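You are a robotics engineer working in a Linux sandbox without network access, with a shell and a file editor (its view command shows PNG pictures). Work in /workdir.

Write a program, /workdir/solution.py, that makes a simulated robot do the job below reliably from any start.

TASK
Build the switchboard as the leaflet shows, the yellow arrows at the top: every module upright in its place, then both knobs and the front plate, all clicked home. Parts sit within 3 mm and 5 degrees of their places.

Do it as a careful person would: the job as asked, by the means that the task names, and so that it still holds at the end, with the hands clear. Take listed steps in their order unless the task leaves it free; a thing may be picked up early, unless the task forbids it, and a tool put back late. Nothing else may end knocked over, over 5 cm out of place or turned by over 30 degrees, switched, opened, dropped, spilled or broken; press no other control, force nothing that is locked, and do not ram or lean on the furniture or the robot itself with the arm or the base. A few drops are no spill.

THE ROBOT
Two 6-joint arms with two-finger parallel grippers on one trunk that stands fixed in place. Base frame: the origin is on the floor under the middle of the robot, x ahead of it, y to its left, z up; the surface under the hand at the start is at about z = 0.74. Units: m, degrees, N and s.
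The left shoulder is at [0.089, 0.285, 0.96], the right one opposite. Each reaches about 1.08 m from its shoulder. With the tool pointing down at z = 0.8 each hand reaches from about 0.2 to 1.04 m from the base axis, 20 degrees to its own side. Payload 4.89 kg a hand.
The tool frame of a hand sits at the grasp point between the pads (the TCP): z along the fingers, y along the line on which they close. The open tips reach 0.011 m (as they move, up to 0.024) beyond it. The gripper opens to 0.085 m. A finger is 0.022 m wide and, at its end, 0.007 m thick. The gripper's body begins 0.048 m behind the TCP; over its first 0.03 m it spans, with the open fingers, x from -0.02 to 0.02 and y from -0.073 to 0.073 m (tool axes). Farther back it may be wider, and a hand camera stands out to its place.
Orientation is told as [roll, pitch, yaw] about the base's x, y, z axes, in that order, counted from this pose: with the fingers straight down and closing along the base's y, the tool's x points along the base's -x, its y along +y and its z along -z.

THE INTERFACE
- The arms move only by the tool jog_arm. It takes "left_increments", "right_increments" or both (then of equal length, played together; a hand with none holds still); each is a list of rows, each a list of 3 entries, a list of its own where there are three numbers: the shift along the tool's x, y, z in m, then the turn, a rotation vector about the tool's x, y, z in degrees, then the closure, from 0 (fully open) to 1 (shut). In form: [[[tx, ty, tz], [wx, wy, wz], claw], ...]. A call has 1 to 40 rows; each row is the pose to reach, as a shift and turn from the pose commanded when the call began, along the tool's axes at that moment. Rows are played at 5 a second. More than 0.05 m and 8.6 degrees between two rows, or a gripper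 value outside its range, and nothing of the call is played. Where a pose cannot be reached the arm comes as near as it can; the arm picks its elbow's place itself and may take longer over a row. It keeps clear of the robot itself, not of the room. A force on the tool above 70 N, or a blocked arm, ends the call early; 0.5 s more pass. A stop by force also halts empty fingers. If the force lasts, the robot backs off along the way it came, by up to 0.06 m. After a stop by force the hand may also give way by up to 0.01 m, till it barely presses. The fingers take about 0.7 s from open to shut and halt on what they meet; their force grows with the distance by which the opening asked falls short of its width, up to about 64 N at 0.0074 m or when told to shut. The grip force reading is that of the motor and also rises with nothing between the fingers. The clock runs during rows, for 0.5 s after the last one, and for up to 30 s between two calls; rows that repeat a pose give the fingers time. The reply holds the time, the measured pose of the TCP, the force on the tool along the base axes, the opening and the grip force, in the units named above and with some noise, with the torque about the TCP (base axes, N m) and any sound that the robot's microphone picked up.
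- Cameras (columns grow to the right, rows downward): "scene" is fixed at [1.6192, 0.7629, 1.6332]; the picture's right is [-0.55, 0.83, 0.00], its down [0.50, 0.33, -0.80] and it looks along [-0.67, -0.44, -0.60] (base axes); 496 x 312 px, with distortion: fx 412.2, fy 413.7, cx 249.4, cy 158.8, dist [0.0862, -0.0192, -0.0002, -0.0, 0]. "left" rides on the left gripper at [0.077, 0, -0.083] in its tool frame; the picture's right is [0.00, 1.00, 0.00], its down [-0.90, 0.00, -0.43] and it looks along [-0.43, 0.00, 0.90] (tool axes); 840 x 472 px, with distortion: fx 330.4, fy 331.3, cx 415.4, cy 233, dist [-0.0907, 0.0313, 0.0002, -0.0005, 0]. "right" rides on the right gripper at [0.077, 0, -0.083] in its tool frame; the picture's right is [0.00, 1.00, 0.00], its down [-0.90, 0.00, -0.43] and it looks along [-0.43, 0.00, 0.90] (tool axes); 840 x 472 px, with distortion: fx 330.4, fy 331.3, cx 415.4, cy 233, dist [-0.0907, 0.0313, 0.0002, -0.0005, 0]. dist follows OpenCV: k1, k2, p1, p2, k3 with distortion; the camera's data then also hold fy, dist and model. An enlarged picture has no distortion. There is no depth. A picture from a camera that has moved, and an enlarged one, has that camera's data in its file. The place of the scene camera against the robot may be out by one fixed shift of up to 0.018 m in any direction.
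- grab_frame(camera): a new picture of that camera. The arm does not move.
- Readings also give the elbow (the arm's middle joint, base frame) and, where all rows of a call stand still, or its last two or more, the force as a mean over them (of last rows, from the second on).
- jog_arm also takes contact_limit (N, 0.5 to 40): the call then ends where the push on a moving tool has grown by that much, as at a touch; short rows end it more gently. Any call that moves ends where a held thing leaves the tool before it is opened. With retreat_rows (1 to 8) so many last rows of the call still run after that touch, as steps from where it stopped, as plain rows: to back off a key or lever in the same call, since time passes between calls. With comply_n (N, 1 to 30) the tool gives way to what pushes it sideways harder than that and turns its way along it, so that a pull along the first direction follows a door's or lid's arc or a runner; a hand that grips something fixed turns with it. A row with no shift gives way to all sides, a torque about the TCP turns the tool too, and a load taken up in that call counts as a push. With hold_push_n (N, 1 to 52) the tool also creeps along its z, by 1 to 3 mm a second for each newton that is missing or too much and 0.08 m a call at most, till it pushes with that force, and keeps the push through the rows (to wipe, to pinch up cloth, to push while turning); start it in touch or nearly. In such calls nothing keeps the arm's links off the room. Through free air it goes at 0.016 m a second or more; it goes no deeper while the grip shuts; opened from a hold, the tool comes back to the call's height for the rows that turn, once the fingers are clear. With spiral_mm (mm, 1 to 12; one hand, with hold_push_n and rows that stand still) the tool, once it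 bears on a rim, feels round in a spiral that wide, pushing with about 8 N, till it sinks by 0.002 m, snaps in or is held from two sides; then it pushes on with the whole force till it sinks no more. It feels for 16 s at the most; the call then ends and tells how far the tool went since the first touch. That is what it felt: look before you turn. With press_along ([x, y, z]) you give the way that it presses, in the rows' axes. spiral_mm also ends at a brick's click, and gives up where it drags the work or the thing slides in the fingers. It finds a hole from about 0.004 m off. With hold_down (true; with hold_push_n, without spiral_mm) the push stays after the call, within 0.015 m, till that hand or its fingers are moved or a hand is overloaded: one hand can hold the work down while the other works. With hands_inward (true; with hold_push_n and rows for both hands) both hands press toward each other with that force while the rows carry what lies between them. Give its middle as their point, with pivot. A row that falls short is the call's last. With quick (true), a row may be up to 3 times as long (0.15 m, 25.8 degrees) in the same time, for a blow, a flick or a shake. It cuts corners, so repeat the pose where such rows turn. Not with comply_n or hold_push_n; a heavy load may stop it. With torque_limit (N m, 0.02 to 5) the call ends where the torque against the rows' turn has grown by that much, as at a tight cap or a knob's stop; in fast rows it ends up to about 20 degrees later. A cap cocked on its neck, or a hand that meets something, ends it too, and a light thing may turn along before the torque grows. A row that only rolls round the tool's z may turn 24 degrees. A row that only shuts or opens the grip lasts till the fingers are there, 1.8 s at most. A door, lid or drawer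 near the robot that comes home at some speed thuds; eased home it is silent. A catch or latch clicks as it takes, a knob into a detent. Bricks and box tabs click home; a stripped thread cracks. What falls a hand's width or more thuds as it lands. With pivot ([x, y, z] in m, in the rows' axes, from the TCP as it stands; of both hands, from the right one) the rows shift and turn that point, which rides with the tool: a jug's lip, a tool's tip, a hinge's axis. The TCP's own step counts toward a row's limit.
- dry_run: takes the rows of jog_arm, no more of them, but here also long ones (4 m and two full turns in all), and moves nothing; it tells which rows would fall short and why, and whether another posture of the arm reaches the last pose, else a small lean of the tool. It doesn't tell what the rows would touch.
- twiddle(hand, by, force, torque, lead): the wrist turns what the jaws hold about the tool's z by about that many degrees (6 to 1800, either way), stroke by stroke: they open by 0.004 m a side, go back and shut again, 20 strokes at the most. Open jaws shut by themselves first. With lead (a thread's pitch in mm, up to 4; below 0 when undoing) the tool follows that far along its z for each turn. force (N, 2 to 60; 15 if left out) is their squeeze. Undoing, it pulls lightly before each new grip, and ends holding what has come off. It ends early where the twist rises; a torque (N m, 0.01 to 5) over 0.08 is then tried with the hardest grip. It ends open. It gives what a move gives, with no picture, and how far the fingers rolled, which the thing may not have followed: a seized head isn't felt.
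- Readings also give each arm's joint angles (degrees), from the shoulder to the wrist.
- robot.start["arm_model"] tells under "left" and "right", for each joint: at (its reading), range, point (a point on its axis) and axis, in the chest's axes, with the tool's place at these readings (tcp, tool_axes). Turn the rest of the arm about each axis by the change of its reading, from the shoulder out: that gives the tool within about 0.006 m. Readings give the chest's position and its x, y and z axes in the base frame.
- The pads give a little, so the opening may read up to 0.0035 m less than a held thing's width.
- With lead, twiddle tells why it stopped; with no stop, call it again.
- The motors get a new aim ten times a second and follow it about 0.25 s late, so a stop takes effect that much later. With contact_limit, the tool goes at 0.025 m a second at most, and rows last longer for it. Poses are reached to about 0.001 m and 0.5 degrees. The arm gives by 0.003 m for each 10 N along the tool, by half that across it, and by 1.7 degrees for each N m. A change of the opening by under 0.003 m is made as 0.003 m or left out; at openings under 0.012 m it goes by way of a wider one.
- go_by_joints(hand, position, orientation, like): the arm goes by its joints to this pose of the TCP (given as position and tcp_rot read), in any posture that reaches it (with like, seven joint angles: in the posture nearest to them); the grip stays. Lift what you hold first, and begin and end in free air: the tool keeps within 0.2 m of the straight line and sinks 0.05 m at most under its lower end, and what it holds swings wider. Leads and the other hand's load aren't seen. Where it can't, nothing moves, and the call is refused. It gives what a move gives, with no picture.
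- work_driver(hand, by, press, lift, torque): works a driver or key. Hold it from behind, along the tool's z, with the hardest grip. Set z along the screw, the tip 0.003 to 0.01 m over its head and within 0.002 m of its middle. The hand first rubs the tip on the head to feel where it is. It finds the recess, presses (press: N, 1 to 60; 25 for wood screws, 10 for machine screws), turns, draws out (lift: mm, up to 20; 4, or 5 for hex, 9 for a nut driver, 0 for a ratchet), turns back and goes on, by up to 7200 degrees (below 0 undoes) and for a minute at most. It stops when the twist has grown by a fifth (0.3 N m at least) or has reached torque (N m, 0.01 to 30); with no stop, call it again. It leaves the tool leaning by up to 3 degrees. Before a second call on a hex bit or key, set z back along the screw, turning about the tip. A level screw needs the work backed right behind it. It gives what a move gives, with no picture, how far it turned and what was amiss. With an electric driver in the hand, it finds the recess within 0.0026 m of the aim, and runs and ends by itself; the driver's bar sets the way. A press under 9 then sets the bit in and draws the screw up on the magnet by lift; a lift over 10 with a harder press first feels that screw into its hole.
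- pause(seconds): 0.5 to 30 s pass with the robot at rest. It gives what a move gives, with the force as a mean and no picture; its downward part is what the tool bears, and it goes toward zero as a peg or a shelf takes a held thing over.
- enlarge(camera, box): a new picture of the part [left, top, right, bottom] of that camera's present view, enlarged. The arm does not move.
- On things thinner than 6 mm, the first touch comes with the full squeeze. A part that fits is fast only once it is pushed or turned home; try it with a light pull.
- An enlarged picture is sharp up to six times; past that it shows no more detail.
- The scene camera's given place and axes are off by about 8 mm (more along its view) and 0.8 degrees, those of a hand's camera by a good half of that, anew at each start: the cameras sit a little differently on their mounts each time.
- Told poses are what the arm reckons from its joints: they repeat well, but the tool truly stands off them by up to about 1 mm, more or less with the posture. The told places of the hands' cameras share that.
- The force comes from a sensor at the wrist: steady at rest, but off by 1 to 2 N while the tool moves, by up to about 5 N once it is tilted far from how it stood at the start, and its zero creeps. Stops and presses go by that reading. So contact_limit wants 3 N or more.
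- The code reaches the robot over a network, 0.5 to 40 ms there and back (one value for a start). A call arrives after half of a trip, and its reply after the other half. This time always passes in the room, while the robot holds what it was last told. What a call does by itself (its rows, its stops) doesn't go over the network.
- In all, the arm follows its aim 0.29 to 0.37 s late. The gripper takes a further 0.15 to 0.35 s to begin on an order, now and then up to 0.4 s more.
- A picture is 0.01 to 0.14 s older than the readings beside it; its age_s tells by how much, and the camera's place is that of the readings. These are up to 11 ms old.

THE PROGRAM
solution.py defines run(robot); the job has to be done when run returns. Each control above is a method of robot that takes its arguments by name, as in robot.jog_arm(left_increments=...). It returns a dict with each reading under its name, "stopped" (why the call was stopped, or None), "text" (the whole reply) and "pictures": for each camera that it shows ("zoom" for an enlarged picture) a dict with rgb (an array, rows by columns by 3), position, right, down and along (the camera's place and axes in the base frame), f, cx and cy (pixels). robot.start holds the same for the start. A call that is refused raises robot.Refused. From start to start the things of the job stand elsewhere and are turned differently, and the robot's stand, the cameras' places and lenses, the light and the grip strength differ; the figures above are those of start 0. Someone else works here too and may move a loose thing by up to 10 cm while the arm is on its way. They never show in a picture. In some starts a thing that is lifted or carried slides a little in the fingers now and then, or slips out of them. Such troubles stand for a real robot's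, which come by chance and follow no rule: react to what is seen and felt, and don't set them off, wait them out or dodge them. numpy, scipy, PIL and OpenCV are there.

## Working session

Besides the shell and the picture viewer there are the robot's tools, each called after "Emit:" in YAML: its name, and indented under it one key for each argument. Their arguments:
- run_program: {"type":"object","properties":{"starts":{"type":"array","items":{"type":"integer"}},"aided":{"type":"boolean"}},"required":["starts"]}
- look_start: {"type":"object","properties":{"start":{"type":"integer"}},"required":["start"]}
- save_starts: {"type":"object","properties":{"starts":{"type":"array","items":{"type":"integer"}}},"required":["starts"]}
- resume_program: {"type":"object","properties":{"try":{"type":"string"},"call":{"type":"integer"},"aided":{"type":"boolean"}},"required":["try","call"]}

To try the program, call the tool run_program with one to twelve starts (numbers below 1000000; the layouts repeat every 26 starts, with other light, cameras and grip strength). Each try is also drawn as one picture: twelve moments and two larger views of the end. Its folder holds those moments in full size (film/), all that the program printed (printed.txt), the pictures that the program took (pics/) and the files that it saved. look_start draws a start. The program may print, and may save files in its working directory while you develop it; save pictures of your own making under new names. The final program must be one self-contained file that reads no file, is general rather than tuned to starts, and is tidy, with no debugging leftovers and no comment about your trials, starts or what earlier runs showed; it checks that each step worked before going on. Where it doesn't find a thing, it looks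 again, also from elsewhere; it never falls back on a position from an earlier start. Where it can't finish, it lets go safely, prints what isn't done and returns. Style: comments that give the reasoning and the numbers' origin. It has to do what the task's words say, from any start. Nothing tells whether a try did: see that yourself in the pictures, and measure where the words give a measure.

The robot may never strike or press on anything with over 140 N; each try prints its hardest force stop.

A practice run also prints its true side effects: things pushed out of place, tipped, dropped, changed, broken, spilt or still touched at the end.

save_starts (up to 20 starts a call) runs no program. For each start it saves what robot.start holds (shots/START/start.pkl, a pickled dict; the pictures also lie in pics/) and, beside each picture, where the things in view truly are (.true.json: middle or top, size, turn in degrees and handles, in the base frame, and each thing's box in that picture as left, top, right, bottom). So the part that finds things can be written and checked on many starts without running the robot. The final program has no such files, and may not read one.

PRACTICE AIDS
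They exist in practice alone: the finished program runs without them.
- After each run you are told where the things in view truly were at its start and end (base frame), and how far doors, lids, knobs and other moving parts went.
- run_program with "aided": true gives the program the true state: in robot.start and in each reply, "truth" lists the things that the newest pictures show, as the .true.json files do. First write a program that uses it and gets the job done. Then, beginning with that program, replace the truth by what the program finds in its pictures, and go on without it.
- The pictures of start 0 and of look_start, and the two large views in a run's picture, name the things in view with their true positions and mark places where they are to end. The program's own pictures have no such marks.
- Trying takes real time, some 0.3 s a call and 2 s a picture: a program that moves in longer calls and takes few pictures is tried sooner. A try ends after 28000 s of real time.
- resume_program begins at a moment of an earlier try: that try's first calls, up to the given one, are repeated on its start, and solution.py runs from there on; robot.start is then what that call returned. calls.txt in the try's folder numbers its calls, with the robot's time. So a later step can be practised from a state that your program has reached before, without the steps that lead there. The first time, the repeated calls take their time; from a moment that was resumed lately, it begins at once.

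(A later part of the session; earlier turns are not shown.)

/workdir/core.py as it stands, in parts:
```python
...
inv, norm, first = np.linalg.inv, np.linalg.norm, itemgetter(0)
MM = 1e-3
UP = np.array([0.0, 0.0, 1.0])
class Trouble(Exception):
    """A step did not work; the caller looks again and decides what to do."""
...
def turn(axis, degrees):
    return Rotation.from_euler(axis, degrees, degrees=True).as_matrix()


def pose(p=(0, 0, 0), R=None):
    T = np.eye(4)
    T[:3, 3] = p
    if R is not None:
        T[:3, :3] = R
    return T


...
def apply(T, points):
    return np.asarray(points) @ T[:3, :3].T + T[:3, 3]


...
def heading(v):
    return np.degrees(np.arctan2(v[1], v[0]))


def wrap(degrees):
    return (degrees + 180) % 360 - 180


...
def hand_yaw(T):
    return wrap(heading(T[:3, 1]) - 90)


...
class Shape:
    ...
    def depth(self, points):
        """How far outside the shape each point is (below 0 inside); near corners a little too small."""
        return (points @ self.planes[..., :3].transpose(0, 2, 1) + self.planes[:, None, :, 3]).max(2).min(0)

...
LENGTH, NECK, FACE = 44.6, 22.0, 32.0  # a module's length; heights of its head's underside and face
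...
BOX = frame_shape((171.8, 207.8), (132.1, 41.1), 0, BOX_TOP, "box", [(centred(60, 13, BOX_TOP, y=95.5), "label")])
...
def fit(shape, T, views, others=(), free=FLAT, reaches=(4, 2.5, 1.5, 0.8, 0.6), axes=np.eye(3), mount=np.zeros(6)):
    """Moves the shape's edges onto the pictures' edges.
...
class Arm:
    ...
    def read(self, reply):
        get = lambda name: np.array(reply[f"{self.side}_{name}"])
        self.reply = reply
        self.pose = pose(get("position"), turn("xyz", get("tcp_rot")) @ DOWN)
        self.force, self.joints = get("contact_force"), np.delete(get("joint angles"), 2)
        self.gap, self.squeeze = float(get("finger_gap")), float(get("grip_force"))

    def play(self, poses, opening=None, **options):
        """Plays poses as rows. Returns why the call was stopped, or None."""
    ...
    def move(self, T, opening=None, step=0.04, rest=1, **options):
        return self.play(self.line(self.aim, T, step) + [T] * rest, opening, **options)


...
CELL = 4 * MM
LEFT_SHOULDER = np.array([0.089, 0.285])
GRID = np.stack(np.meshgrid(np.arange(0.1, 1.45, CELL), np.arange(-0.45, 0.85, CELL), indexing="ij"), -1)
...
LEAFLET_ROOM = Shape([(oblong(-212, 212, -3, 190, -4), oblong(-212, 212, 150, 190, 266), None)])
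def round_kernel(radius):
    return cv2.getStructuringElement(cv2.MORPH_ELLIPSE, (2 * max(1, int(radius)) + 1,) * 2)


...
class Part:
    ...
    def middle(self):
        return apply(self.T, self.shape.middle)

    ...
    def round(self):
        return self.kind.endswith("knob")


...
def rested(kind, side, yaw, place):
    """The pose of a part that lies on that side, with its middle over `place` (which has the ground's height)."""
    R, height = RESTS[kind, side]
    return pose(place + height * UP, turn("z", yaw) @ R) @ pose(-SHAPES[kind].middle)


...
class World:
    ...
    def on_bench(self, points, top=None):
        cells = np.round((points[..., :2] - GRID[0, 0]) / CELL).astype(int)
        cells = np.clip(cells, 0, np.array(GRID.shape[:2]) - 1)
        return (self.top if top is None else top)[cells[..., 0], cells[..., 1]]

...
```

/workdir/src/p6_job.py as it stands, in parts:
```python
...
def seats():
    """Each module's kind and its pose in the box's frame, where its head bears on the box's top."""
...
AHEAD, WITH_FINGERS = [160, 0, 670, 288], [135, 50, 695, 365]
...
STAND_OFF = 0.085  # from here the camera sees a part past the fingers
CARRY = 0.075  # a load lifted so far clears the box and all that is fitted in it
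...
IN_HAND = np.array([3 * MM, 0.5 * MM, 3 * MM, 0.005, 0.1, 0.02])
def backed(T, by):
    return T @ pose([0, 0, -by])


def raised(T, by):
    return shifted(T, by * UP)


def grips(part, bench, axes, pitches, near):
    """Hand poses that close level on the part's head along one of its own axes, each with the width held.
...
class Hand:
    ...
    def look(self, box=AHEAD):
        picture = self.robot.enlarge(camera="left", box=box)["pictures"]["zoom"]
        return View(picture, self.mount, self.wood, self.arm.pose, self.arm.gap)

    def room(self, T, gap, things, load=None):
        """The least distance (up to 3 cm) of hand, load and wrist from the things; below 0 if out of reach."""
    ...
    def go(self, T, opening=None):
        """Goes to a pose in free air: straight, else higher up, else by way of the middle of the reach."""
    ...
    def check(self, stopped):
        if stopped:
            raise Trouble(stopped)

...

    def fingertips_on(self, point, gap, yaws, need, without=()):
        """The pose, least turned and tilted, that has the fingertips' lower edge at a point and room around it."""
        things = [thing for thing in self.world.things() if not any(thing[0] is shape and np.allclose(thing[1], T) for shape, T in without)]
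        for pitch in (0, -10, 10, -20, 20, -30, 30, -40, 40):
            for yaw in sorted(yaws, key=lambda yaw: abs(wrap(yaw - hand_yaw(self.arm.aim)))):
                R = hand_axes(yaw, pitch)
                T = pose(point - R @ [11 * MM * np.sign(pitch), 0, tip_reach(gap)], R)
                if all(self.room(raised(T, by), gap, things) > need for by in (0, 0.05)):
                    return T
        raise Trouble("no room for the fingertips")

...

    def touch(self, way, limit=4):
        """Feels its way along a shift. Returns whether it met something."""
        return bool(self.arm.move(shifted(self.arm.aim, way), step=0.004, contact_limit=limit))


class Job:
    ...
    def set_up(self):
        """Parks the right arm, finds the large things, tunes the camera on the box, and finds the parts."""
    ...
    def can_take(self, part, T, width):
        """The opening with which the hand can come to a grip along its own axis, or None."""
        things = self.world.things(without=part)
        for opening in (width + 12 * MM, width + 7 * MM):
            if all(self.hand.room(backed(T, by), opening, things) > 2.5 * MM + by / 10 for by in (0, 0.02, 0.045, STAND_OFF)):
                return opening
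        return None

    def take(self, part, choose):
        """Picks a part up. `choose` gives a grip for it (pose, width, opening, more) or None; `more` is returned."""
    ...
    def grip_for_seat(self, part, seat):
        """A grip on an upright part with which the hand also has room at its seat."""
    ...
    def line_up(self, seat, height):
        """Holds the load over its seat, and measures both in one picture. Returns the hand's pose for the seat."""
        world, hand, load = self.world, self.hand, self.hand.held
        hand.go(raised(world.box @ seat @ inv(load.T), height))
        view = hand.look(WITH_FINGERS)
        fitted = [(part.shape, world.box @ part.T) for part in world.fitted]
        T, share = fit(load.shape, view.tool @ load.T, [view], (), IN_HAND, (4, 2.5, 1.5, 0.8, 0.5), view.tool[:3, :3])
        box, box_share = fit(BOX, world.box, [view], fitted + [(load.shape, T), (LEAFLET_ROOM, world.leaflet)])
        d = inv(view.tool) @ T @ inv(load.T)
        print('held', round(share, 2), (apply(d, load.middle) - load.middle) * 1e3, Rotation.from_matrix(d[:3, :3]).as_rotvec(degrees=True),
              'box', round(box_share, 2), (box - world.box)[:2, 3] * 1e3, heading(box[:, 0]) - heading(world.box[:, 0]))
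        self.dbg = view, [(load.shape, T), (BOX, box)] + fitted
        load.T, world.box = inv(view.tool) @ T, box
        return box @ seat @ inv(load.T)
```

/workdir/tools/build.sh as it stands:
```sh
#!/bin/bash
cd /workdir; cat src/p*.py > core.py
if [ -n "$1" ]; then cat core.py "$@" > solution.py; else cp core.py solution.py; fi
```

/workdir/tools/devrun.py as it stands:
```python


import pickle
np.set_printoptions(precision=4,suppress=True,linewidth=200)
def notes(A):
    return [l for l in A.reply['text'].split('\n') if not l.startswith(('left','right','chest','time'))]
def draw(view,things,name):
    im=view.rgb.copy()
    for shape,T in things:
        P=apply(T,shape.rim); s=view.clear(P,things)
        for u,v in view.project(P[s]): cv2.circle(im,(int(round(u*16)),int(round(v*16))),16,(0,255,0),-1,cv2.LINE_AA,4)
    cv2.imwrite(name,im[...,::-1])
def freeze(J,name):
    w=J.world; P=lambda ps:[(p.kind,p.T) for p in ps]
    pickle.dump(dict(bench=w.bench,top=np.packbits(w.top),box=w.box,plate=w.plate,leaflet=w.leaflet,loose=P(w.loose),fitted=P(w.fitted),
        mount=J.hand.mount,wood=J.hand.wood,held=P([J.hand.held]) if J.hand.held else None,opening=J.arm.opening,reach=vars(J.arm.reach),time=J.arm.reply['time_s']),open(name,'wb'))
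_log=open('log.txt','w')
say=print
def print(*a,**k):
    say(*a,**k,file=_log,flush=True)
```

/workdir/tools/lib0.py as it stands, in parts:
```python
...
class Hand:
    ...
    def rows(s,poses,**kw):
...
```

View /workdir/view/a.png

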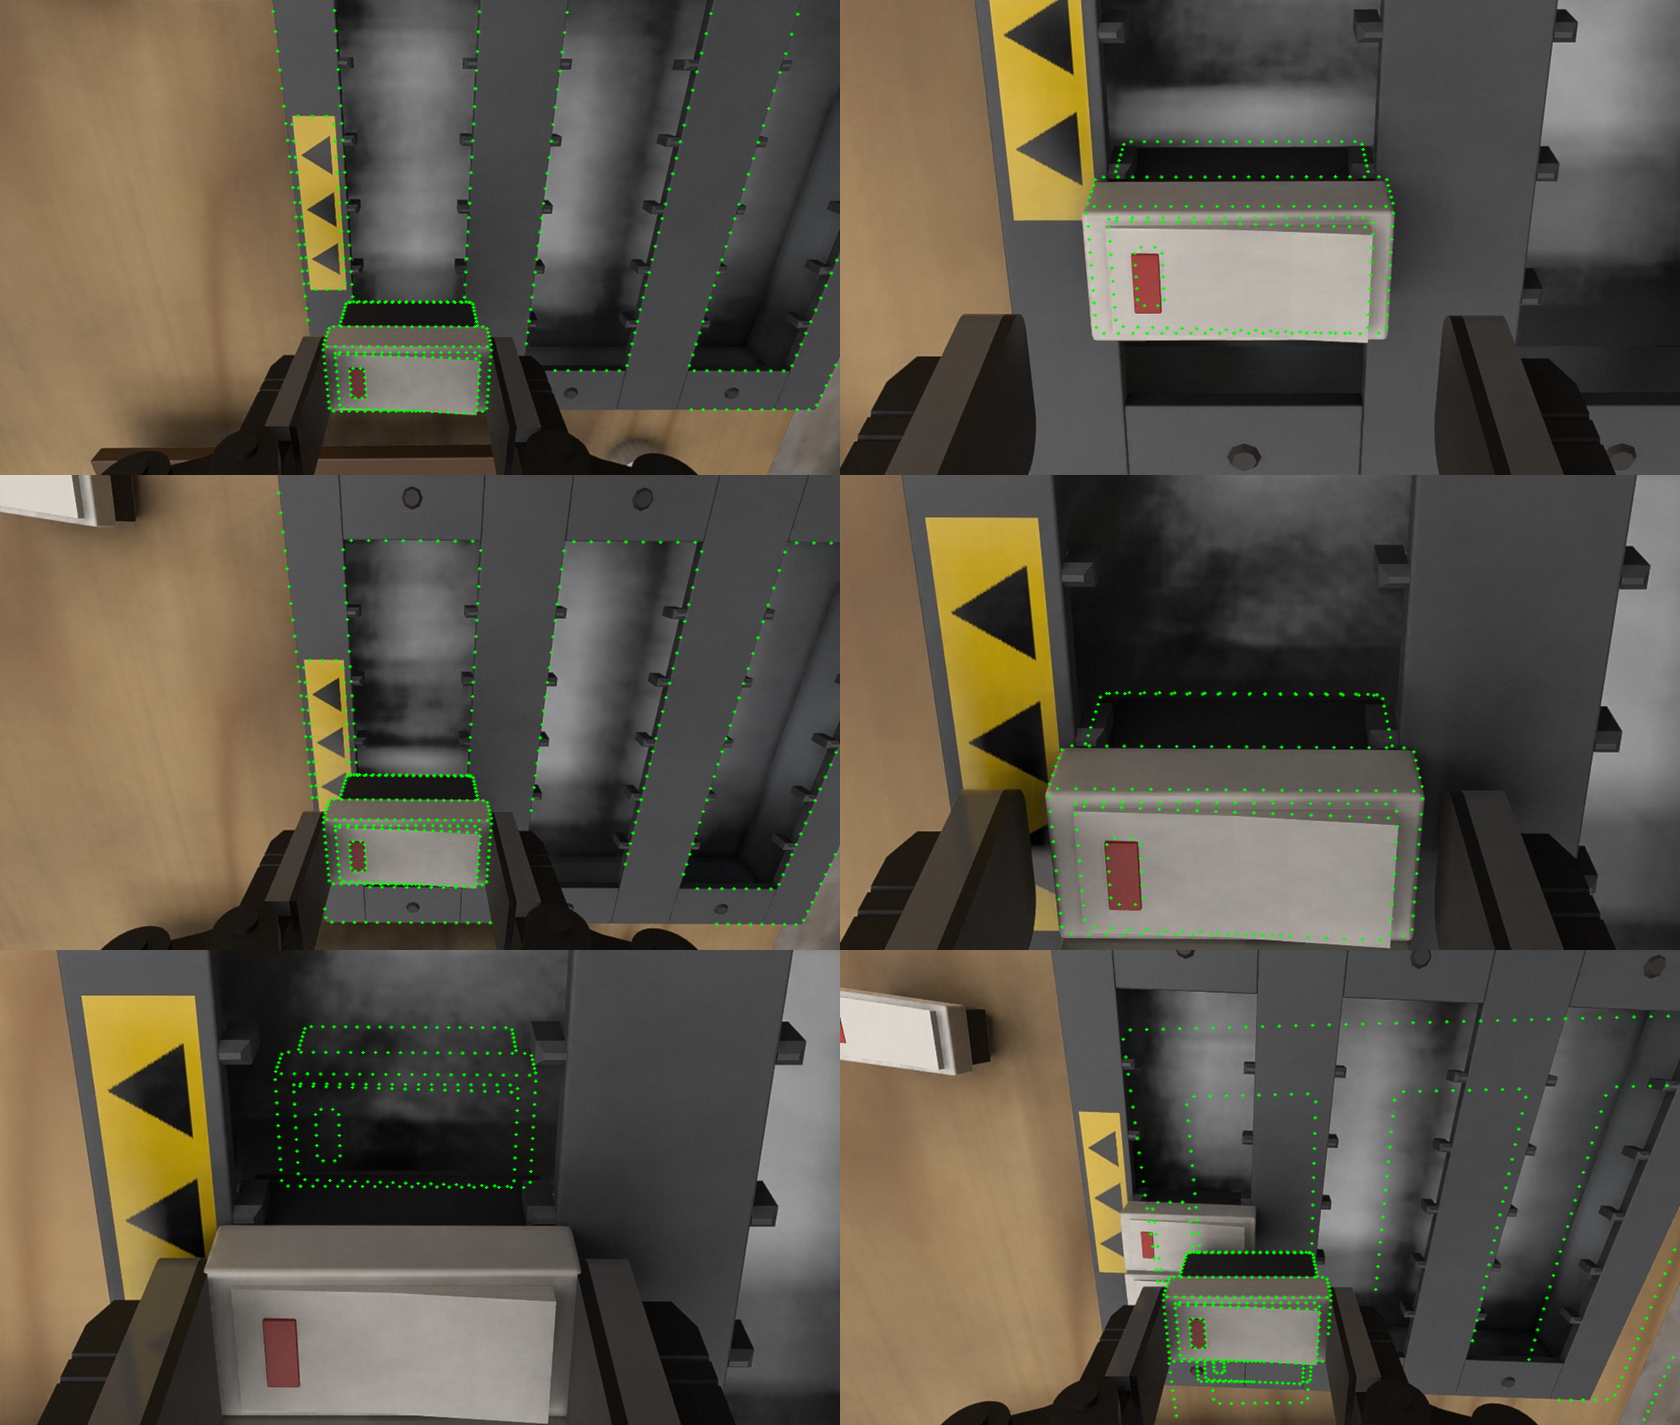

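```bash
cd /workdir/runs/012_start0; ls pics | tail -12; for f in $(ls pics/*.json | tail -12); do python -c "
import json,sys; d=json.load(open('$f')); print('$f', d.get('position'))"; done
```

```text
095_zoom.json
095_zoom.png
104_zoom.json
104_zoom.png
106_zoom.json
106_zoom.png
115_zoom.json
115_zoom.png
120_zoom.json
120_zoom.png
130_zoom.json
130_zoom.png
pics/041_zoom.json [0.4535, 0.3441, 0.9543]
pics/050_zoom.json [0.8191, 0.1707, 0.931]
pics/066_zoom.json [0.8197, 0.1707, 0.9255]
pics/076_zoom.json [0.8194, 0.1719, 0.9538]
pics/079_zoom.json [0.4935, 0.1823, 0.9543]
pics/087_zoom.json [0.7973, 0.1709, 0.931]
pics/095_zoom.json [0.7982, 0.1721, 0.8953]
pics/104_zoom.json [0.7967, 0.172, 0.9546]
pics/106_zoom.json [0.5325, 0.0075, 0.9535]
pics/115_zoom.json [0.7748, 0.1728, 0.9303]
pics/120_zoom.json [0.7752, 0.1708, 0.9579]
pics/130_zoom.json [0.7755, 0.1713, 0.9542]
```

```bash
cd /workdir; python - <<'EOF'
s=open('src/p6_job.py').read()
s=s.replace('''    def touch(self''','''    def withdraw(self, T):
        """After a push the arm's aim lies deeper than the hand, so this goes on until the hand is there."""
        for _ in range(3):
            self.check(self.arm.move(T))
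            if norm(self.arm.pose[:3, 3] - T[:3, 3]) < 3 * MM:
                return
        raise Trouble("the hand doesn't come free")

    def let_go(self, opening):
        for _ in range(3):
            self.arm.play([self.arm.aim], opening)
            if self.arm.gap > opening - 2.5 * MM:
                self.held = None
                return
        raise Trouble("the fingers don't open")

    def push_down(self):
        """Presses with 50 N, more than the 45 N that a push fit may need. Returns whether it snapped."""
        self.arm.play([self.arm.aim] * 9, hold_push_n=50, press_along=(-self.arm.aim[2, :3]).tolist())
        return "snap" in self.arm.reply["text"] or "click" in self.arm.reply["text"]

    def touch(self''')
s=s.replace('''    def fingertips_on(self, point, gap, yaws, need, without=()):''','''    def fingertips_on(self, point, gap, yaws, need):''')
s=s.replace('''        things = [thing for thing in self.world.things() if not any(thing[0] is shape and np.allclose(thing[1], T) for shape, T in without)]
''','''        things = self.world.things()
''')
s+='''
    def free_places(self, part):
        """Places well on the bench and within easy reach that have room for the part, the nearest first."""
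        world = self.world
        inner = cv2.erode(world.top.astype(np.uint8), round_kernel(0.05 / CELL)) > 0
        places = np.vstack([part.middle[:2], GRID[::8, ::8].reshape(-1, 2)])
        places = np.column_stack([places, np.full(len(places), world.bench + 0.02)])
        out = norm(places[:, :2] - LEFT_SHOULDER, axis=1)
        places = places[world.on_bench(places, inner) & (out > 0.3) & (out < 0.75)]
        for shape, T in world.things(without=part):
            places = places[shape.depth(apply(inv(T), places)) > 0.05]
        return sorted(places - 0.02 * UP, key=lambda place: norm(place - part.middle))

    def grip_to_stand(self, part, seat):
        """A grip, with a pose on the bench for the part, that brings it nearer to standing ready for its seat."""
        world, hand = self.world, self.hand
        things, places = world.things(without=part), self.free_places(part)
        lying = abs(part.T[2, 2]) < 0.5
        for sides in (["foot"], ["side", "end"]):
            turned = part.upright == (sides == ["foot"]) or lying and sides != ["foot"]
            pitches = (0, -15, 15, -30, 30) if turned else (-42, 36, -34, 44, -50, 28, -25, 52, 20, -58, -16, 12)
            for T, width in grips(part, world.bench, [Y, X], pitches, self.arm.aim):
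                held = inv(T) @ part.T
                rests = [rested(part.kind, side, 0, np.zeros(3)) @ pose(R=turn("z", a)) for side in sides for a in (0, 180)]
                rests = [S for S in rests if abs((S @ inv(held))[2, 1]) < 0.06 and (S @ inv(held))[2, 2] < -0.3]
                opening = rests and self.can_take(part, T, width)
                for place in places if opening else ():
                    ends = [pose(place, turn("z", yaw)) @ rests[0] for yaw in range(0, 360, 30)]
                    for S in sorted(ends, key=lambda S: abs(wrap(hand_yaw(S @ inv(held)) - hand_yaw(T)))):
                        there = S @ inv(held)
                        if not S[2, 2] > 0.97 and S[:2, 2] @ (place[:2] - LEFT_SHOULDER) > 0:
                            continue  # a lying part is to face the arm, which then reaches it easily
                        if all(hand.room(P, width + 12 * MM, things) > 5 * MM
                               for P in (there, raised(there, CARRY), backed(there, 0.04), backed(there, STAND_OFF))):
                            world.loose.remove(part)
                            ready = S[2, 2] < 0.97 or self.grip_for_seat(Part(part.kind, S), seat)
                            world.loose.append(part)
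                            if ready:
                                return T, width, opening, S
        return None

    def measure_load(self, view):
        load = self.hand.held
        T, share = fit(load.shape, view.tool @ load.T, [view], (), IN_HAND, (4, 2.5, 1.5, 0.8, 0.5), view.tool[:3, :3])
        d = inv(view.tool) @ T @ inv(load.T)
        print('held', load.kind, round(share, 2), (apply(d, load.middle) - load.middle) * 1e3, Rotation.from_matrix(d[:3, :3]).as_rotvec(degrees=True))
        self.dbg = view, [(load.shape, T)]
        load.T = inv(view.tool) @ T

    def put_down(self, S):
        """Sets the load on the bench in the pose S."""
        hand, arm, load = self.hand, self.arm, self.hand.held
        hand.go(raised(S @ inv(load.T), CARRY))
        self.measure_load(hand.look(WITH_FINGERS))
        T = S @ inv(load.T)
        hand.check(arm.move(raised(T, 0.045), rest=0))
        hand.touch(-0.05 * UP)
        print('put', (arm.pose[2, 3] - T[2, 3]) * 1e3)
        if arm.pose[2, 3] > T[2, 3] + 6 * MM:
            arm.move(raised(T, CARRY))
            raise Trouble(f"something is in the way of the {load.kind}")
        hand.let_go(arm.gap + 12 * MM)
        load.T = S
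        self.world.loose.append(load)
        hand.withdraw(backed(arm.aim, STAND_OFF))

    def fit_module(self, kind, seat):
        world, hand, arm = self.world, self.hand, self.arm
        for _ in range(4):
            parts = sorted((part for part in world.loose if part.kind == kind), key=lambda part: -part.T[2, 2])
            if not parts:
                raise Trouble(f"no {kind} is to be seen")
            part = next((part for part in parts if part.upright and self.grip_for_seat(part, seat)), None)
            if part:
                break
            self.put_down(self.take(parts[0], lambda part: self.grip_to_stand(part, seat)))
        else:
            raise Trouble(f"the {kind} won't stand up")
        self.take(part, lambda part: part.upright and self.grip_for_seat(part, seat) or None)
        load = hand.held
        hand.go(raised(world.box @ seat @ inv(load.T), CARRY - 0.024))
        T = self.line_up(seat, 0.038)
        hand.check(arm.move(raised(T, 0.035), rest=2))
        hand.touch(-0.038 * UP, 5)
        proud = arm.pose[2, 3] - T[2, 3]
        print('proud', proud * 1e3)
        if proud > 12 * MM:
            arm.move(raised(T, 0.038))
            raise Trouble(f"the {kind} doesn't go into its slot")
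        arm.play([arm.aim], 0)
        snapped = hand.push_down()
        print('snapped', snapped, (arm.pose[2, 3] - T[2, 3]) * 1e3)
        hand.let_go(LENGTH * MM + 7 * MM)
        load.T = seat
        world.fitted.append(load)
        hand.withdraw(raised(T, 0.05))
'''
s=s.replace('''        T, share = fit(load.shape, view.tool @ load.T, [view], (), IN_HAND, (4, 2.5, 1.5, 0.8, 0.5), view.tool[:3, :3])
        box, box_share = fit(BOX, world.box, [view], fitted + [(load.shape, T), (LEAFLET_ROOM, world.leaflet)])
        d = inv(view.tool) @ T @ inv(load.T)
        print('held', round(share, 2), (apply(d, load.middle) - load.middle) * 1e3, Rotation.from_matrix(d[:3, :3]).as_rotvec(degrees=True),
              'box', round(box_share, 2), (box - world.box)[:2, 3] * 1e3, heading(box[:, 0]) - heading(world.box[:, 0]))
        self.dbg = view, [(load.shape, T), (BOX, box)] + fitted
        load.T, world.box = inv(view.tool) @ T, box
''','''        self.measure_load(view)
        box, share = fit(BOX, world.box, [view], fitted + [(load.shape, view.tool @ load.T), (LEAFLET_ROOM, world.leaflet)])
        print('box', round(share, 2), (box - world.box)[:2, 3] * 1e3, wrap(heading(box[:, 0]) - heading(world.box[:, 0])))
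        if share < 0.55:
            raise Trouble("the box isn't where it was")
        world.box = box
''')
open('src/p6_job.py','w').write(s)
s=open('tools/devrun.py').read()
s+='''class Logged:
    def __init__(s,r): s.r=r; s.start=r.start; s.n=0
    def enlarge(s,**k):
        s.n+=1; print(f'  #{s.n} look'); return s.r.enlarge(**k)
    def jog_arm(s,**k):
        s.n+=1; a=s.r.jog_arm(**k); rows=k.get('left_increments') or []
        t=[l[:60] for l in a['text'].split('\\n') if not l.startswith(('left','right','chest','time'))]
        print(f'  #{s.n}',a['time_s'],len(rows),np.round(rows[-1][0],4) if rows else '',{x:y for x,y in k.items() if 'incre' not in x and x!='press_along'} or '',a['left_position'],a['left_tcp_rot'],'F',a['left_contact_force'],a['left_finger_gap'],a['left_grip_force'],*t)
        return a
'''
open('tools/devrun.py','w').write(s)
EOF
cat > tools/e7.py <<'EOF'
def run(robot):
    robot=Logged(robot)
    J=Job(robot); J.set_up(); A=J.arm; W=J.world
    print([(p.kind,int(p.upright)) for p in W.loose])
    for n,(kind,seat) in enumerate(seats()):
        print('==',n,kind)
        J.fit_module(kind,seat)
        freeze(J,f's{n}_{robot.n}.pkl')
EOF
tools/build.sh tools/devrun.py tools/e7.py; python -c "import solution"
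```

```text
(no output)
```

Emit:
run_program:
  starts: [0]

```text
start 0: the program crashed; ended at 305 s after 169 calls; force stops 0; side effects: none; picture: runs/013_start0/film.png
truly, at the start (base frame, m): switchboard box middle [0.863, 0.237, 0.763], turned 179.0 degrees; two-way switch middle [0.575, 0.315, 0.758], turned 167.0 degrees; light switch middle [0.716, 0.324, 0.758], turned -165.0 degrees; light switch middle [0.559, 0.22, 0.758], turned -151.0 degrees; light switch middle [0.778, 0.05, 0.758], turned 171.0 degrees; bell push middle [0.31, 0.224, 0.751], turned -45.0 degrees; two-way switch middle [0.495, 0.216, 0.751], turned 34.0 degrees; fan regulator middle [0.677, 0.164, 0.762], turned -84.0 degrees; light switch middle [0.609, 0.008, 0.758], turned -178.0 degrees; light switch middle [0.523, 0.313, 0.758], turned 155.0 degrees; light dimmer middle [0.514, -0.011, 0.762], turned 109.0 degrees; five-pin insert middle [0.645, 0.233, 0.756], turned -92.0 degrees; power switch middle [0.428, 0.244, 0.758], turned -179.0 degrees; phone charger insert middle [0.701, -0.058, 0.75], turned -97.0 degrees; five-pin insert middle [0.371, 0.146, 0.756], turned 64.0 degrees; white fan knob middle [1.024, 0.297, 0.748], turned -63.0 degrees
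truly, at the end (base frame, m): switchboard box middle [0.868, 0.236, 0.763], turned -180.0 degrees; two-way switch middle [0.924, 0.17, 0.783], turned -180.0 degrees; light switch middle [0.901, 0.17, 0.783], turned -180.0 degrees; light switch middle [0.856, 0.17, 0.783], turned 180.0 degrees; light switch middle [0.778, 0.05, 0.758], turned 171.0 degrees; bell push middle [0.834, 0.17, 0.783], turned 180.0 degrees; two-way switch middle [0.811, 0.17, 0.783], turned -180.0 degrees; fan regulator middle [0.706, 0.156, 0.762], turned -30.0 degrees; light switch middle [0.609, 0.008, 0.758], turned -178.0 degrees; light switch middle [0.879, 0.17, 0.783], turned -180.0 degrees; light dimmer middle [0.514, -0.011, 0.762], turned 109.0 degrees; five-pin insert middle [0.645, 0.233, 0.756], turned -92.0 degrees; power switch middle [0.428, 0.244, 0.758], turned -179.0 degrees; phone charger insert middle [0.701, -0.058, 0.75], turned -97.0 degrees; five-pin insert middle [0.371, 0.146, 0.756], turned 64.0 degrees; white fan knob middle [1.024, 0.297, 0.748], turned -63.0 degrees
Traceback (most recent call last):
  File "solution.py", line 1271, in run
    J.fit_module(kind,seat)
    ~~~~~~~~~~~~^^^^^^^^^^^
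  File "solution.py", line 1218, in fit_module
    self.take(part, lambda part: part.upright and self.grip_for_seat(part, seat) or None)
    ~~~~~~~~~^^^^^^^^^^^^^^^^^^^^^^^^^^^^^^^^^^^^^^^^^^^^^^^^^^^^^^^^^^^^^^^^^^^^^^^^^^^^
  File "solution.py", line 1113, in take
    hand.check(arm.move(raised(arm.aim, CARRY), rest=0))
    ~~~~~~~~~~^^^^^^^^^^^^^^^^^^^^^^^^^^^^^^^^^^^^^^^^^^
  File "solution.py", line 955, in check
    raise Trouble(stopped)
<run_path>.Trouble: stopped in row 2 (left hand): the held thing left the tool; the commanded pose is now the measured one
```

```bash
cd /workdir; sed -n '/== 0/,/== 2/p' runs/013_start0/log.txt | cut -c1-220; grep -v '^  #' runs/013_start0/log.txt | tail -n +14 | tr '\n' '|' | sed 's/|==/\n==/g' | sed -E 's/([0-9]\.[0-9]{2})[0-9]+/\1/g'
```

```text
== 0 two-way switch
  #32 65.5 10 [0.2896 0.1078 0.005 ]  [0.5749, 0.3152, 0.8717] [0.4, 0.0, -13.7] F [-0.1, -0.4, -0.3] 0.0569 0.0
  #33 look
  #34 67.6 3 [ 0.0003 -0.0009  0.0505]  [0.5741, 0.3145, 0.8205] [-0.4, 0.0, -12.6] F [0.0, -0.1, -0.1] 0.0569 0.0
  #35 69.8 8 [-0.0003  0.0005  0.0343] {'contact_limit': 5} [0.5749, 0.3148, 0.7869] [0.3, 0.0, -12.6] F [-0.2, 0.0, 0.1] 0.0569 0.0
  #36 71.3 1 [ 0.0004 -0.0002  0.0007]  [0.5744, 0.3145, 0.787] [-0.2, 0.0, -12.6] F [-0.3, -0.1, 2.6] 0.0452 37.6
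took two-way switch 0.0452 37.6 [-0.     -0.0002 -0.0008]
  #37 72.3 2 [ 0.     -0.0003 -0.075 ]  [0.5738, 0.3147, 0.8608] [-0.3, 0.0, -12.6] F [0.2, 0.1, -0.6] 0.0449 37.6
  #38 75.3 12 [-0.3676 -0.0653 -0.0009]  [0.9186, 0.1713, 0.8617] [-0.3, 0.1, -0.8] F [-0.1, 0.0, -0.4] 0.0449 36.9
  #39 76.6 3 [ 0.0003 -0.0004  0.0127]  [0.9187, 0.1711, 0.8496] [0.0, -0.3, -0.8] F [-0.3, 0.1, -0.3] 0.0449 38.0
  #40 look
held two-way switch 0.93 [0.704  0.0245 0.0129] [ 0.0263 -0.6866 -0.1335]
box 0.9 [-0.3324 -0.0737] 0.04000828020701874
  #41 77.9 3 [-0.0003 -0.0004  0.0036]  [0.9184, 0.1698, 0.8453] [-0.1, 0.8, -0.8] F [-0.2, 0.0, -0.1] 0.0449 37.9
  #42 80.5 11 [-0.0005  0.0001  0.038 ] {'contact_limit': 5} [0.9191, 0.1703, 0.813] [-0.1, 0.8, -0.8] F [-0.1, 0.0, 0.9] 0.0449 37.5 stopped in row 11 (left hand): the force on the tool changed
proud 1.9988828959154326
  #43 82.0 1 [ 0. -0. -0.]  [0.9191, 0.1703, 0.8131] [-0.1, 0.8, -0.8] F [0.0, 0.1, 0.1] 0.0449 61.8
  #44 84.4 9 [ 0. -0. -0.] {'hold_push_n': 50} [0.9197, 0.1705, 0.8077] [0.0, 0.0, -0.7] F [-11.1, 4.2, 47.3] 0.0449 62.1 heard: snap
snapped True -3.301117104084539
  #45 86.9 1 [0. 0. 0.]  [0.9205, 0.1702, 0.8078] [0.0, 0.0, -0.7] F [0.0, -0.2, 0.0] 0.0515 0.0
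  #46 88.1 3 [ 0.0015  0.0005 -0.0532]  [0.9182, 0.1709, 0.8324] [-0.4, 1.4, -0.7] F [0.1, 0.0, -0.5] 0.0515 0.1
  #47 89.1 2 [-0.0001 -0.0004 -0.0286]  [0.9192, 0.1701, 0.8613] [-0.1, 1.0, -1.2] F [0.1, 0.2, -0.6] 0.0515 0.0
== 1 light switch
  #48 91.6 9 [ 0.2057  0.1498 -0.0066]  [0.716, 0.324, 0.8701] [0.1, -0.1, 16.8] F [-0.1, 0.0, 0.0] 0.0566 0.0
  #49 look
  #50 93.6 3 [0.0004 0.0005 0.0489]  [0.7159, 0.3246, 0.8212] [-0.4, -0.2, 15.3] F [-0.4, 0.0, -0.2] 0.0566 0.0
  #51 95.8 8 [0.0005 0.0002 0.035 ] {'contact_limit': 5} [0.7159, 0.3242, 0.786] [0.1, -0.1, 15.2] F [-0.2, -0.4, 0.4] 0.0566 0.1
  #52 97.3 1 [ 0.0002  0.0004 -0.0002]  [0.7153, 0.3251, 0.7864] [0.1, -0.1, 15.2] F [0.3, 0.0, 0.4] 0.0449 37.6
took light switch 0.0449 37.6 [ 0.0001  0.0007 -0.0002]
  #53 98.3 2 [-0.0001  0.0001 -0.075 ]  [0.716, 0.3247, 0.8616] [0.1, -0.1, 15.3] F [-0.3, 0.0, -0.5] 0.0449 38.2
  #54 100.5 8 [-0.1324 -0.1957  0.0001]  [0.8952, 0.1709, 0.8603] [-0.2, 0.2, -0.8] F [-0.3, 0.0, -0.4] 0.0449 37.6
  #55 101.7 3 [-0.0002  0.      0.0119]  [0.8951, 0.171, 0.849] [0.5, 0.1, -0.8] F [0.3, -0.2, 0.0] 0.0449 37.7
  #56 look
held light switch 0.95 [0.3478 0.0151 0.2819] [ 0.0043  0.2876 -0.0374]
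box 0.92 [ 0.7687 -0.5871] 0.010622361432382377
  #57 103.0 3 [-0.0013 -0.0007  0.0033]  [0.8968, 0.1706, 0.8449] [0.2, -0.7, -0.8] F [-0.1, -0.3, -0.4] 0.0449 38.0
  #58 105.7 11 [ 0.0005 -0.0001  0.038 ] {'contact_limit': 5} [0.8963, 0.1702, 0.8126] [0.2, -0.7, -0.8] F [-0.2, 0.2, 1.3] 0.0449 37.1 stopped in row 11 (left hand): the force on the tool changed
proud 1.9178957989501866
  #59 107.2 1 [ 0. -0.  0.]  [0.8962, 0.1702, 0.8126] [0.2, -0.7, -0.8] F [-0.3, 0.3, 0.7] 0.0449 63.0
  #60 109.6 9 [0. 0. 0.] {'hold_push_n': 50} [0.897, 0.1705, 0.8093] [0.3, -1.5, -0.6] F [-13.2, 4.4, 49.3] 0.0449 62.5 heard: snap
snapped True -1.382104201049783
  #61 111.6 1 [0. 0. 0.]  [0.8979, 0.1704, 0.8091] [0.3, -1.6, -0.5] F [-0.3, 0.2, 0.1] 0.0515 0.1
  #62 112.9 3 [ 0.0001  0.0001 -0.0516]  [0.8958, 0.1699, 0.8319] [0.0, 0.5, -1.0] F [0.3, -0.4, -0.1] 0.0515 0.0
  #63 113.9 2 [-0.0003  0.0004 -0.0288]  [0.8964, 0.1708, 0.8608] [-0.1, -0.2, -1.0] F [0.5, 0.2, -0.2] 0.0515 0.1
== 2 light switch
snapped True -1.38
== 2 light switch|took light switch 0.04 37.5 [-0.00 -0.00 -0.00]|held light switch 0.95 [ 0.42 -0.06  0.36] [-0.00  0.20 -0.06]|box 0.99 [ 1.36 -0.17] 0.20|proud 2.03|snapped True -0.96
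== 3 light switch|took light switch 0.04 37.8 [ 0.00 -0.00 -0.00]|held light switch 0.95 [-0.36 -0.07  0.58] [-0.01  0.45  0.11]|box 0.94 [ 0.81 -0.28] 0.05|proud 1.81|snapped True -2.78
== 4 bell push|took bell push 0.04 37.3 [ 0.00 -0.00  0.00]|held bell push 0.94 [0.33   0.09 0.11] [-0.00  0.35  0.10]|put -0.62|took bell push 0.04 37.5 [-0.      0.00 -0.00]|held bell push 0.98 [-0.75  0.06 -0.22] [-0.00  0.53  0.08]|put -0.47|took bell push 0.04 37.9 [ 0.00 -0.00 -0.00]|held bell push 0.97 [ 0.37 -0.12  0.48] [-0.00  0.25 -0.09 ]|box 0.96 [ 0.46 -0.22] 0.18|proud 1.61|snapped True -3.18
== 5 two-way switch|took two-way switch 0.04 38.3 [ 0.00  0.00 -0.00]|held two-way switch 0.94 [-1.13 -0.08  0.80] [-0.00  0.52  -0.1   ]|put -0.99|took two-way switch 0.04 37.5 [0.00 0.00 0.    ]|held two-way switch 0.94 [0.10 0.29 0.71] [ 0.02    0.73 -0.04]|box 0.96 [0.58 0.22] 0.10|proud 1.69|snapped True -2.90
== 6 fan regulator|took fan regulator 0.04 37.9 [-0.00  0.00 -0.00]|
```

```bash
cd /workdir; tail -6 runs/013_start0/log.txt | cut -c1-200; grep -A14 "== 4" runs/013_start0/log.txt | cut -c1-150; sed -n '/^class Hand/,/^class Job/p' src/p6_job.py | head -30
```

```text
  #165 look
  #166 300.3 3 [-0.0003  0.0003  0.0499]  [0.6776, 0.1633, 0.8211] [0.4, 0.1, 96.1] F [-0.3, 0.3, 0.0] 0.0566 0.0
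  #167 302.5 8 [-0.0003  0.0002  0.0349] {'contact_limit': 5} [0.6768, 0.1638, 0.7871] [0.0, -0.1, 96.6] F [-0.3, 0.3, -0.1] 0.0566 0.0
  #168 304.0 1 [ 0.0003 -0.0003  0.0009]  [0.677, 0.1637, 0.7863] [0.1, -0.1, 96.5] F [-0.7, 0.3, 3.2] 0.0449 37.9
took fan regulator 0.0449 37.9 [-0.0002  0.0001 -0.0001]
  #169 305.1 2 [-0.0001  0.0001 -0.075 ]  [0.6769, 0.1636, 0.8609] [0.0, -0.1, 96.6] F [-0.4, 0.0, -0.5] 0.0378 0.0 stopped in row 2 (left hand): the held thing left the tool; 
== 4 bell push
  #96 171.6 21 [0.5302 0.0371 0.0054]  [0.3224, 0.213, 0.8508] [0.2, -14.8, 134.7] F [-0.1, -0.4, 0.0] 0.0566 0.1
  #97 look
  #98 173.6 3 [0.0004 0.0007 0.0486]  [0.3135, 0.2208, 0.8041] [-0.2, -14.8, 135.3] F [-0.1, -0.4, 0.3] 0.0566 0.1
  #99 176.0 9 [-0.0002  0.0001  0.0354] {'contact_limit': 5} [0.3071, 0.2273, 0.7697] [-0.3, -15.3, 134.8] F [-0.1, -0.7, 0.1] 0.0566 0.0
  #100 177.4 1 [-0.0002  0.0001 -0.0002]  [0.3073, 0.2276, 0.7698] [0.2, -15.0, 135.1] F [-0.5, -0.4, 0.2] 0.0449 37.3
took bell push 0.0449 37.3 [ 0.0001 -0.0005  0.0001]
  #101 178.4 2 [-0.0194  0.0003 -0.0724]  [0.3066, 0.2277, 0.8452] [0.3, -15.0, 135.1] F [-0.4, -0.5, -0.7] 0.0449 38.2
  #102 180.5 7 [ 0.1208  0.104  -0.0314]  [0.3217, 0.0658, 0.8447] [0.4, -14.9, 119.9] F [-0.2, -0.1, -0.3] 0.0449 37.8
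  #103 look
held bell push 0.94 [0.33   0.0915 0.1153] [-0.0028  0.3517  0.1037]
  #104 181.3 1 [ 0.0075 -0.0004  0.0287]  [0.3217, 0.0656, 0.8155] [-0.1, -15.3, 120.5] F [-0.3, -0.4, 0.0] 0.0449 37.7
  #105 184.7 14 [0.0132 0.0001 0.0482] {'contact_limit': 4} [0.3218, 0.0657, 0.7694] [0.0, -15.3, 120.5] F [-0.2, -0.3, 0.2] 0.0449 37.2 stopped in ro
put -0.6267835291343671
  #106 185.9 1 [0. 0. 0.]  [0.3218, 0.0657, 0.7694] [0.0, -15.3, 120.5] F [-0.4, -0.1, -0.3] 0.0569 0.0
class Hand:
    """The left hand and its camera, moving clear of what is known to be on the bench."""

    def __init__(self, robot, world):
        self.robot, self.world, self.arm = robot, world, Arm(robot, "left")
        self.mount, self.wood = np.eye(4), WOOD
        self.held = None  # a part, with its pose in the tool's frame

    def look(self, box=AHEAD):
        picture = self.robot.enlarge(camera="left", box=box)["pictures"]["zoom"]
        return View(picture, self.mount, self.wood, self.arm.pose, self.arm.gap)

    def room(self, T, gap, things, load=None):
        """The least distance (up to 3 cm) of hand, load and wrist from the things; below 0 if out of reach."""
        if self.arm.reach.margin(T) < 0:
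            return -1.0
        points = hand_points(round(gap / MM))
        if load:
            points = np.vstack([points, apply(load.T, load.shape.rim[::4])])
        points, joints = apply(T, points), self.arm.reach.solve(T)[1]
        least = min(0.03, joints[:, 2].min() - ARM_RADIUS - self.world.bench)
        least = min(least, 3 * (points[:, 2].min() - self.world.bench))  # the bench's height is well known
        for shape, place in things:
            corners = apply(place, shape.corners)
            near = points[((points > corners.min(0) - least) & (points < corners.max(0) + least)).all(1)]
            if len(near):
                least = min(least, shape.depth(apply(inv(place), near)).min())
            if corners[:, 2].max() > joints[:, 2].min() - ARM_RADIUS - least:
                least = min(least, shape.depth(apply(inv(place), joints)).min() - ARM_RADIUS)
        return least
```

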